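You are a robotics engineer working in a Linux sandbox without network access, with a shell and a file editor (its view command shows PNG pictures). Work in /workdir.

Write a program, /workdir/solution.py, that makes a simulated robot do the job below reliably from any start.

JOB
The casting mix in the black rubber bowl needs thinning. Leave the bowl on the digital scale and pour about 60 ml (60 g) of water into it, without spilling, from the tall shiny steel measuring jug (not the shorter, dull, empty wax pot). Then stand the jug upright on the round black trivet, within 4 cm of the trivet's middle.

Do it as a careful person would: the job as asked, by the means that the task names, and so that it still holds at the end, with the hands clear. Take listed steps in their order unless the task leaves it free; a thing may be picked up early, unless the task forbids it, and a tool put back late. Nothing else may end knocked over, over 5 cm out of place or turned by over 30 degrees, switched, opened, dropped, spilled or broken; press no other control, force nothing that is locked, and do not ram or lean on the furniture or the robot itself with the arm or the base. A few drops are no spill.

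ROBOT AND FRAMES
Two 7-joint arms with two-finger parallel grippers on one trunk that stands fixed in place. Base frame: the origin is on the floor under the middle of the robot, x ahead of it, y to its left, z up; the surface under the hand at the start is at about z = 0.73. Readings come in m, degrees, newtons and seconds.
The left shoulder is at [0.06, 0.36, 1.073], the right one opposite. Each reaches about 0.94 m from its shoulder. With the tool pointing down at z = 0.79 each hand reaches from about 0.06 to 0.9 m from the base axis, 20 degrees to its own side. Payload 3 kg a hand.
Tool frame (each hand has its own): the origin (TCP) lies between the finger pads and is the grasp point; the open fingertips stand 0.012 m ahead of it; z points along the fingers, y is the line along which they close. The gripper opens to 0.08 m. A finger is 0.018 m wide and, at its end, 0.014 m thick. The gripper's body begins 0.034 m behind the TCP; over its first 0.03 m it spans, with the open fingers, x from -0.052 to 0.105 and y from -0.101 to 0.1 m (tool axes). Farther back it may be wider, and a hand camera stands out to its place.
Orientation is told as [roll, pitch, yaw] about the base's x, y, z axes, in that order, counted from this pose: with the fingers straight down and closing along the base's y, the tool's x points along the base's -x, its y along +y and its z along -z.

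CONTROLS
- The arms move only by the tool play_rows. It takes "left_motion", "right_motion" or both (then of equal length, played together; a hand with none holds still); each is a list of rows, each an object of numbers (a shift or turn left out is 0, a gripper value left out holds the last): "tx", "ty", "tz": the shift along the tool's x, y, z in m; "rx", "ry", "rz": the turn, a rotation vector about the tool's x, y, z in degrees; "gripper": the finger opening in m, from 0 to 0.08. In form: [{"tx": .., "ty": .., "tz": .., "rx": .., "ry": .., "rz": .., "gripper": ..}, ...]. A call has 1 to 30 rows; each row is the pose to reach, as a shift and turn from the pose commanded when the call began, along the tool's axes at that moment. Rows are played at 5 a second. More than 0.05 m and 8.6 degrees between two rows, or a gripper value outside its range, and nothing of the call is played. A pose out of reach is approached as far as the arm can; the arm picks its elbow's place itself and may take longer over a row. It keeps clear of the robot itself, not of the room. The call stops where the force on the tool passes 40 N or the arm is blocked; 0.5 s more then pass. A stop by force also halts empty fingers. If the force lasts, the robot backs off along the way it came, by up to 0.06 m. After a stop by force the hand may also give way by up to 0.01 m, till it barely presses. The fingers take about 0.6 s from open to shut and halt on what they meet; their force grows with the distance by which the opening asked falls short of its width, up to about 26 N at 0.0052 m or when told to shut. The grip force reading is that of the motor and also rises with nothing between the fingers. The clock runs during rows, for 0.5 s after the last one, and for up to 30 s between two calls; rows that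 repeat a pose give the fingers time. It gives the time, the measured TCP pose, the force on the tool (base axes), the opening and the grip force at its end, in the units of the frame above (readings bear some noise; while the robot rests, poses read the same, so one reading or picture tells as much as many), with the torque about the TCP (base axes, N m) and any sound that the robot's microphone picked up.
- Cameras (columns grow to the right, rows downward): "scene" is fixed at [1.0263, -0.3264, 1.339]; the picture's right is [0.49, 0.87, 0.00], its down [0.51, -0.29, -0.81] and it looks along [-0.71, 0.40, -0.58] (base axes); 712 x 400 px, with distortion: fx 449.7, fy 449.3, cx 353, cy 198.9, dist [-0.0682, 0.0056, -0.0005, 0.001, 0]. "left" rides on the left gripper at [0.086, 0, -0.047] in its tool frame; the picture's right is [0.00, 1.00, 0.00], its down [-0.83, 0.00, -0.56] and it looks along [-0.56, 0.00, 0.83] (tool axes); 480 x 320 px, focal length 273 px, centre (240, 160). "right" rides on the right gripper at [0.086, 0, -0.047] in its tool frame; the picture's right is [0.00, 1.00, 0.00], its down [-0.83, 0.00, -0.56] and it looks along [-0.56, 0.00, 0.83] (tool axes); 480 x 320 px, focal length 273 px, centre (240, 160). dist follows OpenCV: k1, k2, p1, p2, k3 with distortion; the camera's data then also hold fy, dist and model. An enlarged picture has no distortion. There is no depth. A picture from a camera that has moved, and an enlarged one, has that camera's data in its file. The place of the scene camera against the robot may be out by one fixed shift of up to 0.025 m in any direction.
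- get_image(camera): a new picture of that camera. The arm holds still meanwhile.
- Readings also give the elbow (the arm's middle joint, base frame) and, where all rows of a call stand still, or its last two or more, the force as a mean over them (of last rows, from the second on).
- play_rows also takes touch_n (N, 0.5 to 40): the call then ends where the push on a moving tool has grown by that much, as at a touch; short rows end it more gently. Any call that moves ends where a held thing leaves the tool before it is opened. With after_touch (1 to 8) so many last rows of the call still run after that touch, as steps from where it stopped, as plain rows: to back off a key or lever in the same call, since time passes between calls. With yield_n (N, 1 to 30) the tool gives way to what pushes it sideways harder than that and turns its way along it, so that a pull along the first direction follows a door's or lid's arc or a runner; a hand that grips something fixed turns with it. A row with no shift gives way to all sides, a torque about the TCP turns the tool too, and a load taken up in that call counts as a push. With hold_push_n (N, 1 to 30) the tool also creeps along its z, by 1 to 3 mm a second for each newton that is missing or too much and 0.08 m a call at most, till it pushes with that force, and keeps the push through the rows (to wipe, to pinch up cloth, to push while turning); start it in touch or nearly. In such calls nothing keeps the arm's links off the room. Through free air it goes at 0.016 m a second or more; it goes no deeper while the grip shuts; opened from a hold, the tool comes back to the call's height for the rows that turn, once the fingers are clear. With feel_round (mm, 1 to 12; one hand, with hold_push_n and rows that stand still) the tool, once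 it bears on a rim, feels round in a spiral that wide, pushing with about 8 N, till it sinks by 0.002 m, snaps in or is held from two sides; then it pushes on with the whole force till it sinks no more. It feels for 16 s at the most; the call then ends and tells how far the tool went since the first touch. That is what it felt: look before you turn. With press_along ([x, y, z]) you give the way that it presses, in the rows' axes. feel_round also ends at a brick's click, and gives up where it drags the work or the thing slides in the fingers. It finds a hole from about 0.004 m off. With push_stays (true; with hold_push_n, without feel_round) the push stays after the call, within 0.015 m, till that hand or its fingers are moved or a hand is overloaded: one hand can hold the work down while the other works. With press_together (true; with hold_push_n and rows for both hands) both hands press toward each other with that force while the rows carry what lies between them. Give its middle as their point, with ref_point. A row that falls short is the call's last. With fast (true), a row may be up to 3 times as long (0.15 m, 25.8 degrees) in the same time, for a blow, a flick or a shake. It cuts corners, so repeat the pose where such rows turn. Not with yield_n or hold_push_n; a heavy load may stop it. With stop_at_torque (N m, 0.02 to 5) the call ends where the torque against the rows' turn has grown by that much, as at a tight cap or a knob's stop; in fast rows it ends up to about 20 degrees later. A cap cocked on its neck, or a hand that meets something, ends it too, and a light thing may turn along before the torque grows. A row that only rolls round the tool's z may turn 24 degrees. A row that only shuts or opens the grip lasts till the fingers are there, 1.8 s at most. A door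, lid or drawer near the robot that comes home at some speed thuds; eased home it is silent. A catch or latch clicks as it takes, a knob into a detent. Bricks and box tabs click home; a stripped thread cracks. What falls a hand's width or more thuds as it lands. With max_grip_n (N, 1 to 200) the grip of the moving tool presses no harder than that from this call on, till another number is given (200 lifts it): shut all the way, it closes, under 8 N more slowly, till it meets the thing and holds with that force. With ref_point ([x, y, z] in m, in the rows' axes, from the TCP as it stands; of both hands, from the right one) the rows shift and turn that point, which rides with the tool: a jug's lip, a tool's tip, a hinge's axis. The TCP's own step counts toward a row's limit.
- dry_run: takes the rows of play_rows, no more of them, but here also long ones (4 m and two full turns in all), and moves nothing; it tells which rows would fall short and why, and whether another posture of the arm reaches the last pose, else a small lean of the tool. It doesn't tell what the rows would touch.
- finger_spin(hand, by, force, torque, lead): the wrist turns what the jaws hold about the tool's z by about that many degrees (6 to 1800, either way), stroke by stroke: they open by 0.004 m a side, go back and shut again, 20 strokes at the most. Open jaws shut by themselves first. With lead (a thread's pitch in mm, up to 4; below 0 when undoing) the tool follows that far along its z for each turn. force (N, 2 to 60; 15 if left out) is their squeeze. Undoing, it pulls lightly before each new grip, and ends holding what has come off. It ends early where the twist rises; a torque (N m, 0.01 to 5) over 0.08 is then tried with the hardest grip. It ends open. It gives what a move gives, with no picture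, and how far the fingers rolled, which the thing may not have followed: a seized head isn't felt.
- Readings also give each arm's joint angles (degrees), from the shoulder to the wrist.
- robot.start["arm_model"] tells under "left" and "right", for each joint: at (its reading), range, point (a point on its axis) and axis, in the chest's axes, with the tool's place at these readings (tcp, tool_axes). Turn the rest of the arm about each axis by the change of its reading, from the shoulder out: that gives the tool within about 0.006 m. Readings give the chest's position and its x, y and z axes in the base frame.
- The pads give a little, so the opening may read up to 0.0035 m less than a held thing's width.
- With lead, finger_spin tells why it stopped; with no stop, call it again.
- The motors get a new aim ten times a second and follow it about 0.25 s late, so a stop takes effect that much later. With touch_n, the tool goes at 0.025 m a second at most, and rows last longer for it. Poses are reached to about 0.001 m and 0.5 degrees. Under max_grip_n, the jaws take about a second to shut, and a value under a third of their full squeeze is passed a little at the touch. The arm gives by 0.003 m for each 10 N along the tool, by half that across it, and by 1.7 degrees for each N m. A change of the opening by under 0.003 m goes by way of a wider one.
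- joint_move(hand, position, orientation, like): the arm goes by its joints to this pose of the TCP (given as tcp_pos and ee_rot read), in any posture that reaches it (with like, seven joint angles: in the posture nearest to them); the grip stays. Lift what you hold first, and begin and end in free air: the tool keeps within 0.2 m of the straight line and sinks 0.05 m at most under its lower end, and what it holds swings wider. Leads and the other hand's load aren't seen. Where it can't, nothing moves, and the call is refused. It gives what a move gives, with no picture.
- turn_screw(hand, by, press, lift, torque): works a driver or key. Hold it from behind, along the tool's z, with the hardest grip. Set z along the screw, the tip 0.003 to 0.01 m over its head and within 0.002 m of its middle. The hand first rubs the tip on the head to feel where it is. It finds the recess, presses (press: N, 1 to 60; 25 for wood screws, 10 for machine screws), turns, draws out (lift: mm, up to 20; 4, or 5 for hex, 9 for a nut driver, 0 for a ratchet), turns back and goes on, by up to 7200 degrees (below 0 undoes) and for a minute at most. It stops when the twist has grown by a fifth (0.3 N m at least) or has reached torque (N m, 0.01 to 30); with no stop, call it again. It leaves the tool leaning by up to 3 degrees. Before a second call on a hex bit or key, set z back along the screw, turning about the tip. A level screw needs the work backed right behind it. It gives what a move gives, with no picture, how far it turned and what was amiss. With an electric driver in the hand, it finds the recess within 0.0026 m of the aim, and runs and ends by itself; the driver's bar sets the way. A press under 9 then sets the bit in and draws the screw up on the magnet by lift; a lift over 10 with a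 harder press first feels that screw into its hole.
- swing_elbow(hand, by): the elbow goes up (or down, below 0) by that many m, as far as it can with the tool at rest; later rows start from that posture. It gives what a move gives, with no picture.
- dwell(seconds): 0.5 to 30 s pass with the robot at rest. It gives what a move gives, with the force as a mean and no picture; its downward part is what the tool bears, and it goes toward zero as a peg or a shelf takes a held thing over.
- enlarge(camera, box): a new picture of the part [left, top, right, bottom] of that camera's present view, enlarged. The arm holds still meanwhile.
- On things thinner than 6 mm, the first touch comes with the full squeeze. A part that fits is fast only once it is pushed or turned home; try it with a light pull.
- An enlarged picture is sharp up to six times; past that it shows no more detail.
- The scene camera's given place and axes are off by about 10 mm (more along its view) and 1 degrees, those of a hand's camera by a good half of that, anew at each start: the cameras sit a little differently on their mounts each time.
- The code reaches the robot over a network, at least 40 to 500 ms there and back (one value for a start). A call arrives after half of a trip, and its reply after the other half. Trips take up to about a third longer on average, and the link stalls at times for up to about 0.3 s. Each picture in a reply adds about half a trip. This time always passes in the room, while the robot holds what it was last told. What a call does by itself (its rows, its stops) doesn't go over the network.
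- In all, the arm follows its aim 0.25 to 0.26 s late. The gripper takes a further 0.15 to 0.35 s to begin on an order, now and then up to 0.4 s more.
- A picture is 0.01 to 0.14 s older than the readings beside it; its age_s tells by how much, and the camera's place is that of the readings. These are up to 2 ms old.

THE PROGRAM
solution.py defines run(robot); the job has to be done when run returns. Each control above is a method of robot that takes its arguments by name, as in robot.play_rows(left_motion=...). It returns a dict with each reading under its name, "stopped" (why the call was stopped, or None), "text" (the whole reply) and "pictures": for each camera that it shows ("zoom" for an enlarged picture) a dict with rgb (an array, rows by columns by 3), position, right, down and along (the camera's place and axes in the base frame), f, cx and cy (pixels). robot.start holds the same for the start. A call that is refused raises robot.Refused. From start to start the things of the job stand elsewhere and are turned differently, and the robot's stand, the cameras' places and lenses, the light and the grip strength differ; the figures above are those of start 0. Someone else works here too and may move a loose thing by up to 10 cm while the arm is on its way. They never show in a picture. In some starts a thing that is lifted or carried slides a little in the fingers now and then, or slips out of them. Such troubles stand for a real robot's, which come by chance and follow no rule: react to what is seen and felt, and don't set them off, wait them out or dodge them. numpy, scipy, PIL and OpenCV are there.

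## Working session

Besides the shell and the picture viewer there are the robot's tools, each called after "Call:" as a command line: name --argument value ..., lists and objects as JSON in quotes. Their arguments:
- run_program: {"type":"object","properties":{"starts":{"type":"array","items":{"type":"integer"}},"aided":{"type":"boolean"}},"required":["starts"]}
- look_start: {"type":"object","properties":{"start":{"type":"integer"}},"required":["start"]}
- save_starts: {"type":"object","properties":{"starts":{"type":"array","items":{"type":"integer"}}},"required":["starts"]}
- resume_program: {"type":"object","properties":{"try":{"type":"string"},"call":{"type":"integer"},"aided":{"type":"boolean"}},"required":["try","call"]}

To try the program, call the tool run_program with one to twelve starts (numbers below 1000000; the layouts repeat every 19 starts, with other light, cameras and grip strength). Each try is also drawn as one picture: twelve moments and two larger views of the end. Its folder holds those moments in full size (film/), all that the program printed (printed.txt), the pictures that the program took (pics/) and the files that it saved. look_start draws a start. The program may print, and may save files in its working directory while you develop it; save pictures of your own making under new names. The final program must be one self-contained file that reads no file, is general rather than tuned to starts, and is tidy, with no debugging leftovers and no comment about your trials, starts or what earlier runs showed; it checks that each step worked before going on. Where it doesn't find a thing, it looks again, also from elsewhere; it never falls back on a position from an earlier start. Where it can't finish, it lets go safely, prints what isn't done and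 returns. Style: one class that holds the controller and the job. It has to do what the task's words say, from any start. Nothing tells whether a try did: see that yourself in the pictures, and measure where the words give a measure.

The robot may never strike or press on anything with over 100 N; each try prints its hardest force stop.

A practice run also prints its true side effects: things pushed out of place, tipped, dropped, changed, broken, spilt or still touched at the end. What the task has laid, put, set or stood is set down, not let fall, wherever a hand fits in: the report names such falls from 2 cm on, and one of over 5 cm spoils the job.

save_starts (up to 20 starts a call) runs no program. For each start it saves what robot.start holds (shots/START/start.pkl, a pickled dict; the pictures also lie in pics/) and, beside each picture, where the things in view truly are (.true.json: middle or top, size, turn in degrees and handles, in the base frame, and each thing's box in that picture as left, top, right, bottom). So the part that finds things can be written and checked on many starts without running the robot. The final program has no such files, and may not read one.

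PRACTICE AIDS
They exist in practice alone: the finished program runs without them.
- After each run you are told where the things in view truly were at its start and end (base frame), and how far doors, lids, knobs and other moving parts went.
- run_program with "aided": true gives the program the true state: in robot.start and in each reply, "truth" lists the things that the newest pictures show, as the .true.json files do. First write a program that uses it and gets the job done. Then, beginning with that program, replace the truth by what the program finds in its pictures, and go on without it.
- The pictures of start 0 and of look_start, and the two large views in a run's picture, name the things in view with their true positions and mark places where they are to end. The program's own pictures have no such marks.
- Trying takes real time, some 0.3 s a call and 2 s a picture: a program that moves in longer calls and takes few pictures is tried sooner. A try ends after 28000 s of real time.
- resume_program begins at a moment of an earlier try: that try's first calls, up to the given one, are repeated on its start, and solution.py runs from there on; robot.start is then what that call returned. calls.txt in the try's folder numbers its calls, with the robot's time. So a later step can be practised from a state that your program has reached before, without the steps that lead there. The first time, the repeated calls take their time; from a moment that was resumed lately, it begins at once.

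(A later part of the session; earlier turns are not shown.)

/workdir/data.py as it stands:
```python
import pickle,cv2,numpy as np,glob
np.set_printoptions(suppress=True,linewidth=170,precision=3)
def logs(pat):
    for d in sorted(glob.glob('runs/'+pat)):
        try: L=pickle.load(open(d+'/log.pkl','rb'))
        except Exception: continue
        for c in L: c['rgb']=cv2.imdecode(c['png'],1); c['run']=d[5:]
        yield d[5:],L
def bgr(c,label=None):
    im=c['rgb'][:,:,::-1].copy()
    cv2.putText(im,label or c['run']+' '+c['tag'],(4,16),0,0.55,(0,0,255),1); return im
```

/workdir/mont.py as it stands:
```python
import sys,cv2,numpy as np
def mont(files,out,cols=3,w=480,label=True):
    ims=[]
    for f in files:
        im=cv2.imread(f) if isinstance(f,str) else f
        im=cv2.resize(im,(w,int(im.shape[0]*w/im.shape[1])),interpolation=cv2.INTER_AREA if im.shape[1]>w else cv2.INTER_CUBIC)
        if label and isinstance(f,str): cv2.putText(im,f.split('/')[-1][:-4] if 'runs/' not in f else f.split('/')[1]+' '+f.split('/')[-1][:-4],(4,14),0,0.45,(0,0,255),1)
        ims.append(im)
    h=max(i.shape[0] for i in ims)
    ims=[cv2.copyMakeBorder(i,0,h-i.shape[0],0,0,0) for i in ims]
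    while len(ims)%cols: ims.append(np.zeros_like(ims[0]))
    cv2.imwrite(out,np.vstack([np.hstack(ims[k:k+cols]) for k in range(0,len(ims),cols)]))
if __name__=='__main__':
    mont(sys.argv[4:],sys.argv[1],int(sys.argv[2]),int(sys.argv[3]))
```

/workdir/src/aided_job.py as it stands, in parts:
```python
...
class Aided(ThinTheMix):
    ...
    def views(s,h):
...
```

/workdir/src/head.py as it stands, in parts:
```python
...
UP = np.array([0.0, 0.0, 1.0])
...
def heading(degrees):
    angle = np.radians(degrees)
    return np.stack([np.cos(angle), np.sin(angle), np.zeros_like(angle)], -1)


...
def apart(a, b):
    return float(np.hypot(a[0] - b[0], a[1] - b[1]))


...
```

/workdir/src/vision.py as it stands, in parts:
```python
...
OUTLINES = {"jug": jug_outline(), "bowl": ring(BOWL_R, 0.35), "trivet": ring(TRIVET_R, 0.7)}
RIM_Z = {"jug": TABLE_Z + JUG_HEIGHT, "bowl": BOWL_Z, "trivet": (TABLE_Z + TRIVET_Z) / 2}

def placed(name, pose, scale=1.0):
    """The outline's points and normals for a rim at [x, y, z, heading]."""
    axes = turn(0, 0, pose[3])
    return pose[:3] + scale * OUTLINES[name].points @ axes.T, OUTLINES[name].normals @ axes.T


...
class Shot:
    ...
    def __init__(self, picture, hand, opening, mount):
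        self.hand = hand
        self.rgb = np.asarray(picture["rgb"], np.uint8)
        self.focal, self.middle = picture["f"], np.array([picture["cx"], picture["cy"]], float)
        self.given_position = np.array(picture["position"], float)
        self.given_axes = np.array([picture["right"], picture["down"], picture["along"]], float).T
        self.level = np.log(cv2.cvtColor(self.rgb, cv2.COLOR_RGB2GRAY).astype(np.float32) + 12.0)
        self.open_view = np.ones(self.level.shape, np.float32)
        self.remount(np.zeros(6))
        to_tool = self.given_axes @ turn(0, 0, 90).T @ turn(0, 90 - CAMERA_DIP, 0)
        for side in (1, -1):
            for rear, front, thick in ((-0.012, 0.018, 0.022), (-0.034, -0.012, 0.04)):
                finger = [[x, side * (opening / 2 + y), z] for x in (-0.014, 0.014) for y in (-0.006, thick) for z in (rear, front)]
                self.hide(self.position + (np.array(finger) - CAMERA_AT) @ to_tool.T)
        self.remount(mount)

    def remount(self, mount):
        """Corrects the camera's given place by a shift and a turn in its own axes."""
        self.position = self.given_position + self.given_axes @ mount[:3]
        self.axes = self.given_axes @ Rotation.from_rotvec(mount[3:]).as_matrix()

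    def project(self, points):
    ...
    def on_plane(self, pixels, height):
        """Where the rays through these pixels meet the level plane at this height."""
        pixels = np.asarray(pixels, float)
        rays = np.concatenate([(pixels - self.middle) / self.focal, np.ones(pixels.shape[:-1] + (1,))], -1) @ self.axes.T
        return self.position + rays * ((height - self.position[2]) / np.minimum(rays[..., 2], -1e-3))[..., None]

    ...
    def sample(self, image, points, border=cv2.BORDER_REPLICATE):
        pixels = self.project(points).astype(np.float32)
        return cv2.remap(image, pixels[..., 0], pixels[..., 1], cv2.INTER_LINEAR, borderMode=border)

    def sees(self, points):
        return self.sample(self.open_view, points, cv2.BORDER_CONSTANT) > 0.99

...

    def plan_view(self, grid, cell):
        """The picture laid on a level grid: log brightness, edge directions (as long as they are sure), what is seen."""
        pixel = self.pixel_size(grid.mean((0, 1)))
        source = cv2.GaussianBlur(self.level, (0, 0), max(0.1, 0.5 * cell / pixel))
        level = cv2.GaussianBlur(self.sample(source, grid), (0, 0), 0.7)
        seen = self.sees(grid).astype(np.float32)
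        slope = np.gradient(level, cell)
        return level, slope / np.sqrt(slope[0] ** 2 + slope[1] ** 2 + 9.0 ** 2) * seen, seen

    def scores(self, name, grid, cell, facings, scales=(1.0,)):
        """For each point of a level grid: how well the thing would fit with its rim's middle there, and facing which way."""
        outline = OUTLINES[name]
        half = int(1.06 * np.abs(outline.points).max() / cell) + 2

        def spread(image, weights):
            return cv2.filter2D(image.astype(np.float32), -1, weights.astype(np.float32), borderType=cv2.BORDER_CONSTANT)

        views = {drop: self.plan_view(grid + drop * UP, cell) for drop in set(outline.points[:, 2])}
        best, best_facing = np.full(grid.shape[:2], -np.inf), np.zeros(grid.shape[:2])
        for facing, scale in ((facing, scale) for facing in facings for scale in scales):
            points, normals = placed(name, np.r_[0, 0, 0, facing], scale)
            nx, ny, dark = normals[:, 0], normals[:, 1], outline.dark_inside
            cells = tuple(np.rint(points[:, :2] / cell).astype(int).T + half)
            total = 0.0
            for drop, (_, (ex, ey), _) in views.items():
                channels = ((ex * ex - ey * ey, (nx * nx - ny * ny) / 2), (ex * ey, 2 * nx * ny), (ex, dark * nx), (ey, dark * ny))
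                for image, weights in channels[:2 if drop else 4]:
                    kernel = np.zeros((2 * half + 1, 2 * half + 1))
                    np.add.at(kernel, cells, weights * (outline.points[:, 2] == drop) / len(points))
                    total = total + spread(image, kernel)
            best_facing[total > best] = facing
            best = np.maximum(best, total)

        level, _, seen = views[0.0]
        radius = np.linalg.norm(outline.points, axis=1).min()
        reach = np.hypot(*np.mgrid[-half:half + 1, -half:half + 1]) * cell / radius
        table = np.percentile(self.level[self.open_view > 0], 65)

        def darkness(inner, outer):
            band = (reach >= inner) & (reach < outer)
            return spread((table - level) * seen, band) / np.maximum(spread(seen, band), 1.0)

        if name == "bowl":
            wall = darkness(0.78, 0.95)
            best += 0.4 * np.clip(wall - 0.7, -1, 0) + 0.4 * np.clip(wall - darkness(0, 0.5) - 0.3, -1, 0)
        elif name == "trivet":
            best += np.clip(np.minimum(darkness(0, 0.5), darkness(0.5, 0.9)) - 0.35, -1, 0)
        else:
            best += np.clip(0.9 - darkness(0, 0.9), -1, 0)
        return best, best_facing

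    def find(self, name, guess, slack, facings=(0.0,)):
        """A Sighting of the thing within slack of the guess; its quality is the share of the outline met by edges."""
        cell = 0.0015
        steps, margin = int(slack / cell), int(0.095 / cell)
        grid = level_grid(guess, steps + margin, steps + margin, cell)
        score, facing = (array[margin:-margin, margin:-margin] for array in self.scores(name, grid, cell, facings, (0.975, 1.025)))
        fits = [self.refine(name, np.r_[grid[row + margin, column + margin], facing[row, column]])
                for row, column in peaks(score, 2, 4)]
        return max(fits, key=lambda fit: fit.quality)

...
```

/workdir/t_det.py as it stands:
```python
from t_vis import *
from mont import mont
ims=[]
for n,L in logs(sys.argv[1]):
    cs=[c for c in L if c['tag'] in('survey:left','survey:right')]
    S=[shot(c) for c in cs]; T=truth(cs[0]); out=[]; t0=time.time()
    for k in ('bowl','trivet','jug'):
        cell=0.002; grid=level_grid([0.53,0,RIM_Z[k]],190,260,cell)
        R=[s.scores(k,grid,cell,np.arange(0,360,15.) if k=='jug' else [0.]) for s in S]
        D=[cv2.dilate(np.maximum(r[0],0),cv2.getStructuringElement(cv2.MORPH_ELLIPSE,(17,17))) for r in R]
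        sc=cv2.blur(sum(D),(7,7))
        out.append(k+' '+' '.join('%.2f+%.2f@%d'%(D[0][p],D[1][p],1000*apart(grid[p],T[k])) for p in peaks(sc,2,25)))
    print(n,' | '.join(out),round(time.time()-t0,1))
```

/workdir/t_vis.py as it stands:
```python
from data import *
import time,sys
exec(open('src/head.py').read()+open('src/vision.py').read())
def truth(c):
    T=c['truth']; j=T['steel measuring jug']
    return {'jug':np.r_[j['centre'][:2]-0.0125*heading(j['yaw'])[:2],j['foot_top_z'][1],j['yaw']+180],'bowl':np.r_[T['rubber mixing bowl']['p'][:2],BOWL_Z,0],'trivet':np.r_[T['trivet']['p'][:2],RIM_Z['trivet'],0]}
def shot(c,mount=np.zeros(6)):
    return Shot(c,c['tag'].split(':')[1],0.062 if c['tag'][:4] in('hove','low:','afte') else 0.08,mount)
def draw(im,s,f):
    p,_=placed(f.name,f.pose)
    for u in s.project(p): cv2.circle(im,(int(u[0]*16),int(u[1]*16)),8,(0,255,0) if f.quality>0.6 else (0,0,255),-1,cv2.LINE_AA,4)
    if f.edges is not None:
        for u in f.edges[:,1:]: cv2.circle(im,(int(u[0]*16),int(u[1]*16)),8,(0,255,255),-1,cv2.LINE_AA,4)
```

View /workdir/v/a.png

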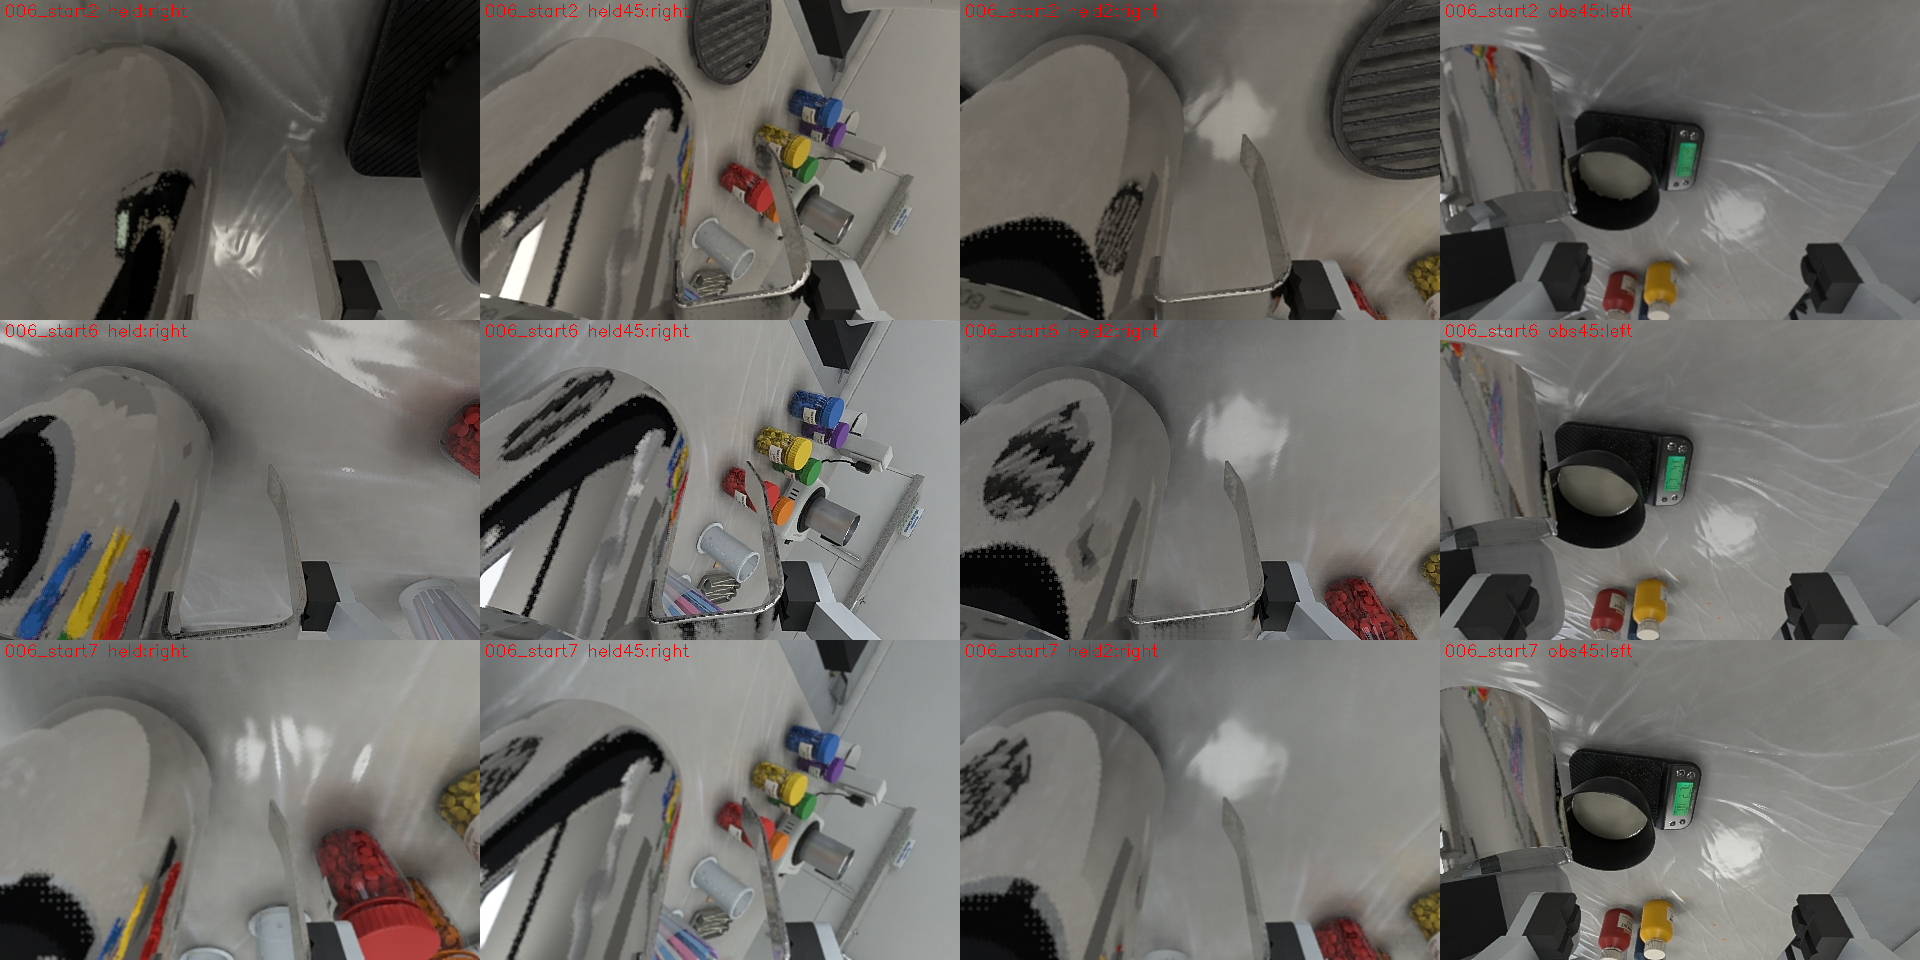

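```bash
cd /workdir && python - <<'E'
s=open('src/vision.py').read()
old=s[s.index("        level, _, seen = views[0.0]"):s.index("    def find(self")]
new='''        reach = np.hypot(*np.mgrid[-half:half + 1, -half:half + 1]) * cell
        for drop, inner, outer, least, most in SHADES[name]:
            band = (reach >= inner) & (reach < outer)
            seen = self.sees(grid + drop * UP)
            darkness, colour = (spread(self.sample(image, grid + drop * UP) * seen, band) / np.maximum(spread(seen, band), 1.0)
                                for image in (self.table_level - self.level, self.colour))
            best -= np.abs(darkness - np.clip(darkness, least, most)) + 4.0 * np.maximum(colour - 0.13, 0.0)
        return best, best_facing

'''
s=s.replace(old,new)
s=s.replace('''RIM_Z = {''','''# Rings round a thing's axis (height over its rim, inner and outer radius), and how much darker than the
# table they are (least and most, as logarithms).
SHADES = {"jug": [(0.0, 0.0, 0.042, 0.2, 0.95)],
          "bowl": [(-0.055, 0.0, 0.035, -1.0, 0.3), (-0.055, 0.056, 0.068, 0.95, 9.0)],
          "trivet": [(0.0, 0.0, 0.035, 0.45, 1.3), (0.0, 0.035, 0.062, 0.45, 1.3)]}
RIM_Z = {''')
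s=s.replace('''        self.remount(mount)

    def remount''','''        self.remount(mount)
        self.table_level = np.percentile(self.level[self.open_view > 0], 65)
        tint = np.log(cv2.GaussianBlur(self.rgb.astype(np.float32), (0, 0), 1.2) + 12.0)
        tint -= tint.mean(2, keepdims=True)
        self.colour = np.linalg.norm(tint - np.median(tint, (0, 1)), axis=2)

    def remount''')
s=s.replace('''    def plan_view(self, grid, cell):
        """The picture laid on a level grid: log brightness, edge directions (as long as they are sure), what is seen."""''','''    def edges_on(self, grid, cell):
        """The picture's edges laid on a level grid: for each point the way to the brighter side, as long as it is sure."""''')
s=s.replace('''        level = cv2.GaussianBlur(self.sample(source, grid), (0, 0), 0.7)
        seen = self.sees(grid).astype(np.float32)
        slope = np.gradient(level, cell)
        return level, slope / np.sqrt(slope[0] ** 2 + slope[1] ** 2 + 9.0 ** 2) * seen, seen
''','''        slope = np.gradient(cv2.GaussianBlur(self.sample(source, grid), (0, 0), 0.7), cell)
        return slope / np.sqrt(slope[0] ** 2 + slope[1] ** 2 + 9.0 ** 2) * self.sees(grid)
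''').replace("self.plan_view(grid + drop","self.edges_on(grid + drop").replace("for drop, (_, (ex, ey), _) in","for drop, (ex, ey) in")
open('src/vision.py','w').write(s)
E
python t_det.py '00[56]*'
cat > t_cal.py <<'E'
from t_vis import *
runs=[]
for n,L in logs('006*'):
    S=[]
    for c in L:
        t=c['tag'].split(':')
        if c['zoom'] or t[0] not in ('survey','view','hover','low') or t[1]!='right': continue
        s=shot(c); T=truth(c); o=[]
        for k in ('jug','bowl','trivet'):
            f=s.find(k,T[k],0.02,T[k][3]+np.arange(-12,13,6.) if k=='jug' else [0.])
            if f.quality>0.7 and len(f.edges)>35: S.append((f,T[k],c['tag']))
            o.append('%s %.2f@%d'%(k,f.quality,1000*apart(f.pose,T[k])))
        print(n,c['tag'],*o)
    runs.append(S)
K=('jug','bowl','trivet')
def res(x,detail=False):
    out=[]
    for i,S in enumerate(runs):
        m=x[4+7*i:4+7*i+7]; out.append(m/np.r_[[0.006]*3,[0.012]*3,0.02]*0.001)
        for f,T,tag in S:
            f.shot.remount(m[:6]); f.shot.focal=273.2*(1+m[6]); T=T.copy()
            if f.name=='jug': T[:3]+=x[3]*heading(T[3])
            p,nr=placed(f.name,T,1+x[K.index(f.name)]); j=f.edges[:,0].astype(int)
            r=((f.shot.on_plane(f.edges[:,1:],p[j,2])-p[j])*nr[j]).sum(1); out.append(r*0.3)
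            if detail: print(i,tag,f.name,len(r),(r.mean()*1000).round(2),(r.std()*1000).round(2))
    return np.concatenate(out)
x=least_squares(res,np.zeros(4+7*len(runs)),loss='soft_l1',f_scale=0.0005,x_scale=0.01).x
print(x[:4]); print(x[4:].reshape(-1,7)*[1000,1000,1000,57.3,57.3,57.3,100]); 
pickle.dump(x,open('v/cal.pkl','wb'))
R={}
res(x)
for S in runs:
    for f,T,tag in S:
        if f.name=='jug' and not tag.startswith('surv'):
            T=T.copy(); T[:3]+=x[3]*heading(T[3]); p,nr=placed('jug',T); j=f.edges[:,0].astype(int); r=((f.shot.on_plane(f.edges[:,1:],p[j,2])-p[j])*nr[j]).sum(1)
            for a,b in zip(j,r): R.setdefault(a%(len(p)//2),[]).append(b)
print([(k,len(v),round(float(np.median(v))*1000,1)) for k,v in sorted(R.items())])
E
python t_cal.py
```

```text
005_start1 bowl 0.42+0.61@14 0.00+0.34@38 | trivet 0.72+1.00@8 0.55+0.53@425 | jug 0.39+0.25@10 0.27+0.32@174 2.7
005_start4 bowl 0.38+0.59@7 0.06+0.00@48 | trivet 0.80+0.98@7 0.58+0.47@379 | jug 0.41+0.31@2 0.34+0.31@336 2.7
006_start2 bowl 0.35+0.62@13 0.03+0.00@46 | trivet 1.14+0.82@10 0.44+0.44@365 | jug 0.42+0.44@15 0.29+0.33@76 2.7
006_start3 bowl 0.06+0.45@8 0.02+0.14@44 | trivet 0.63+0.82@6 0.61+0.38@270 | jug 0.59+0.60@6 0.30+0.32@255 2.7
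006_start4 bowl 0.34+0.60@8 0.09+0.00@46 | trivet 0.78+0.95@5 0.54+0.47@377 | jug 0.39+0.31@4 0.37+0.32@330 2.8
006_start5 bowl 0.31+0.61@6 0.00+0.19@46 | trivet 1.02+0.68@8 0.58+0.51@300 | jug 0.59+0.41@9 0.40+0.12@291 2.9
006_start6 bowl 0.45+0.60@15 0.07+0.00@42 | trivet 0.65+0.83@5 0.61+0.64@178 | jug 0.47+0.52@13 0.34+0.32@181 2.9
006_start7 bowl 0.23+0.60@2 0.00+0.22@50 | trivet 0.86+1.03@11 0.69+0.42@44 | jug 0.38+0.55@1 0.42+0.18@241 2.7
006_start8 bowl 0.20+0.59@12 0.00+0.25@40 | trivet 1.03+1.05@7 0.61+0.67@296 | jug 0.51+0.46@12 0.38+0.15@52 2.8
006_start9 bowl 0.27+0.58@8 0.00+0.04@44 | trivet 0.68+0.78@5 0.60+0.35@360 | jug 0.48+0.46@7 0.36+0.29@306 2.8
006_start2 survey:right jug 0.95@9 bowl 0.78@6 trivet 0.99@13
006_start2 view:right jug 0.80@8 bowl 0.85@4 trivet 0.00@14
006_start2 view:right jug 0.90@5 bowl 0.28@16 trivet 0.97@9
006_start2 hover:right jug 0.77@1 bowl 0.85@6 trivet 0.78@3
006_start2 low:right jug 0.71@1 bowl 0.46@9 trivet 0.00@4
006_start2 view:right jug 0.79@3 bowl 0.56@2 trivet 0.60@6
006_start2 view:right jug 0.75@4 bowl 0.83@8 trivet 0.87@7
006_start2 hover:right jug 0.80@2 bowl 0.00@15 trivet 0.73@12
006_start2 low:right jug 0.67@0 bowl 0.00@27 trivet 0.51@10
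006_start3 survey:right jug 0.87@4 bowl 0.64@3 trivet 0.99@7
006_start3 view:right jug 0.83@3 bowl 0.00@18 trivet 0.71@8
006_start3 view:right jug 0.86@3 bowl 0.00@27 trivet 0.00@27
006_start3 view:right jug 0.81@7 bowl 0.00@18 trivet 0.73@8
006_start3 view:right jug 0.84@3 bowl 0.00@27 trivet 0.00@27
006_start3 hover:right jug 0.86@5 bowl 0.00@27 trivet 0.00@27
006_start3 low:right jug 0.65@6 bowl 0.00@27 trivet 0.00@27
006_start4 survey:right jug 0.90@7 bowl 0.74@3 trivet 0.93@8
006_start4 view:right jug 0.85@6 bowl 0.86@7 trivet 0.00@27
006_start4 view:right jug 0.84@4 bowl 0.00@0 trivet 0.00@27
006_start4 view:right jug 0.83@4 bowl 0.84@7 trivet 0.00@27
006_start4 view:right jug 0.88@0 bowl 0.00@8 trivet 0.00@27
006_start4 hover:right jug 0.80@5 bowl 0.34@3 trivet 0.49@8
006_start4 low:right jug 0.64@8 bowl 0.00@10 trivet 0.00@16
006_start5 survey:right jug 0.79@8 bowl 0.88@6 trivet 1.00@6
006_start5 view:right jug 0.94@8 bowl 0.96@4 trivet 0.49@12
006_start5 view:right jug 0.97@2 bowl 0.88@9 trivet 0.94@3
006_start5 hover:right jug 0.90@4 bowl 0.78@7 trivet 0.46@15
006_start5 low:right jug 0.73@5 bowl 0.00@27 trivet 0.24@18
006_start5 view:right jug 0.92@4 bowl 0.96@3 trivet 0.77@7
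006_start5 view:right jug 0.91@3 bowl 0.91@9 trivet 0.86@3
006_start5 hover:right jug 0.82@10 bowl 0.00@27 trivet 0.00@19
006_start5 low:right jug 0.38@9 bowl 0.00@27 trivet 0.00@27
006_start6 survey:right jug 0.95@7 bowl 0.82@7 trivet 0.88@5
006_start6 view:right jug 0.89@7 bowl 0.00@12 trivet 0.94@3
006_start6 view:right jug 0.98@5 bowl 0.00@27 trivet 0.86@1
006_start6 hover:right jug 0.45@4 bowl 0.00@27 trivet 0.81@2
006_start6 low:right jug 0.62@5 bowl 0.00@27 trivet 0.27@6
006_start7 survey:right jug 0.92@5 bowl 0.74@5 trivet 0.86@6
006_start7 view:right jug 0.86@9 bowl 0.56@12 trivet 0.61@14
006_start7 view:right jug 0.78@6 bowl 0.00@27 trivet 0.00@27
006_start7 hover:right jug 0.83@13 bowl 0.00@27 trivet 0.00@27
006_start7 low:right jug 0.55@24 bowl 0.00@27 trivet 0.00@27
006_start8 survey:right jug 0.79@8 bowl 0.79@8 trivet 0.96@7
006_start8 view:right jug 0.83@6 bowl 0.91@10 trivet 0.82@8
006_start8 view:right jug 0.86@7 bowl 0.78@1 trivet 0.90@5
006_start8 hover:right jug 0.66@5 bowl 0.00@16 trivet 0.75@6
006_start8 low:right jug 0.52@5 bowl 0.00@19 trivet 0.74@5
006_start8 view:right jug 0.00@5 bowl 0.00@27 trivet 0.77@7
006_start8 view:right jug 0.00@5 bowl 0.00@27 trivet 0.77@7
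006_start8 view:right jug 0.00@6 bowl 0.00@27 trivet 0.83@7
006_start8 view:right jug 0.00@6 bowl 0.00@27 trivet 0.80@7
006_start8 view:right jug 0.00@6 bowl 0.00@27 trivet 0.77@7
006_start8 view:right jug 0.00@6 bowl 0.00@27 trivet 0.83@7
006_start8 view:right jug 0.00@6 bowl 0.00@27 trivet 0.77@7
006_start8 view:right jug 0.00@6 bowl 0.00@27 trivet 0.80@6
006_start8 view:right jug 0.64@6 bowl 0.16@18 trivet 0.71@7
006_start8 view:right jug 0.65@6 bowl 0.09@25 trivet 0.77@7
006_start8 view:right jug 0.66@7 bowl 0.93@5 trivet 0.43@18
006_start8 view:right jug 0.76@6 bowl 0.76@3 trivet 0.77@7
006_start8 hover:right jug 0.78@5 bowl 0.00@7 trivet 0.88@6
006_start8 low:right jug 0.41@4 bowl 0.00@11 trivet 0.76@6
006_start9 survey:right jug 0.86@4 bowl 0.68@2 trivet 0.85@3
006_start9 view:right jug 0.87@2 bowl 0.97@3 trivet 0.00@8
006_start9 view:right jug 0.77@4 bowl 0.56@5 trivet 0.00@27
006_start9 hover:right jug 0.73@6 bowl 0.00@22 trivet 0.00@27
006_start9 low:right jug 0.72@8 bowl 0.00@13 trivet 0.00@27
[-0.033 -0.017  0.046  0.003]
[[-5.212 -2.634  6.073 -0.916 -0.004 -0.6   -0.127]
 [ 1.397 -3.667  1.358  0.208 -0.572  0.039 -0.728]
 [ 2.351  0.004  9.642 -0.482 -0.639 -0.885 -0.828]
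 [ 2.119  2.09   7.361 -0.135  0.458  0.121  0.097]
 [ 1.504  1.966 -0.216 -0.297  0.03   0.094 -0.445]
 [ 3.25  -6.858  6.959 -0.317  0.132  0.207 -0.411]
 [ 3.842 -2.207 -8.16  -0.312  0.195 -0.269  0.789]
 [-0.306  2.418 11.859  0.095 -0.129  0.191 -0.988]]
[(np.int64(0), 54, -1.3), (np.int64(1), 46, -1.2), (np.int64(2), 50, -1.2), (np.int64(3), 52, -1.2), (np.int64(4), 53, -1.4), (np.int64(5), 62, -1.4), (np.int64(6), 64, -1.4), (np.int64(7), 64, -1.5), (np.int64(8), 64, -1.4), (np.int64(9), 66, -1.4), (np.int64(10), 66, -1.4), (np.int64(11), 66, -1.4), (np.int64(12), 65, -1.4), (np.int64(13), 61, -1.4), (np.int64(14), 62, -1.6), (np.int64(15), 64, -1.6), (np.int64(16), 60, -1.6), (np.int64(17), 60, -1.6), (np.int64(18), 55, -1.7), (np.int64(19), 59, -1.7), (np.int64(20), 65, -1.7), (np.int64(21), 62, -1.6), (np.int64(22), 62, -1.5), (np.int64(23), 62, -1.6), (np.int64(24), 59, -1.5), (np.int64(25), 60, -1.5), (np.int64(26), 62, -1.5), (np.int64(27), 62, -1.4), (np.int64(28), 62, -1.4), (np.int64(29), 59, -1.5), (np.int64(30), 64, -1.5), (np.int64(31), 63, -1.5), (np.int64(32), 62, -1.5), (np.int64(33), 60, -1.4), (np.int64(34), 62, -1.5), (np.int64(35), 59, -1.5), (np.int64(36), 59, -1.5), (np.int64(37), 50, -1.5), (np.int64(38), 48, -1.5), (np.int64(39), 39, -1.6), (np.int64(40), 31, -0.0), (np.int64(41), 46, 0.2), (np.int64(42), 49, 0.1), (np.int64(43), 49, -0.1), (np.int64(44), 50, -0.1), (np.int64(45), 52, -0.3), (np.int64(46), 54, -0.1), (np.int64(47), 47, -0.2), (np.int64(48), 48, -0.1)]
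```

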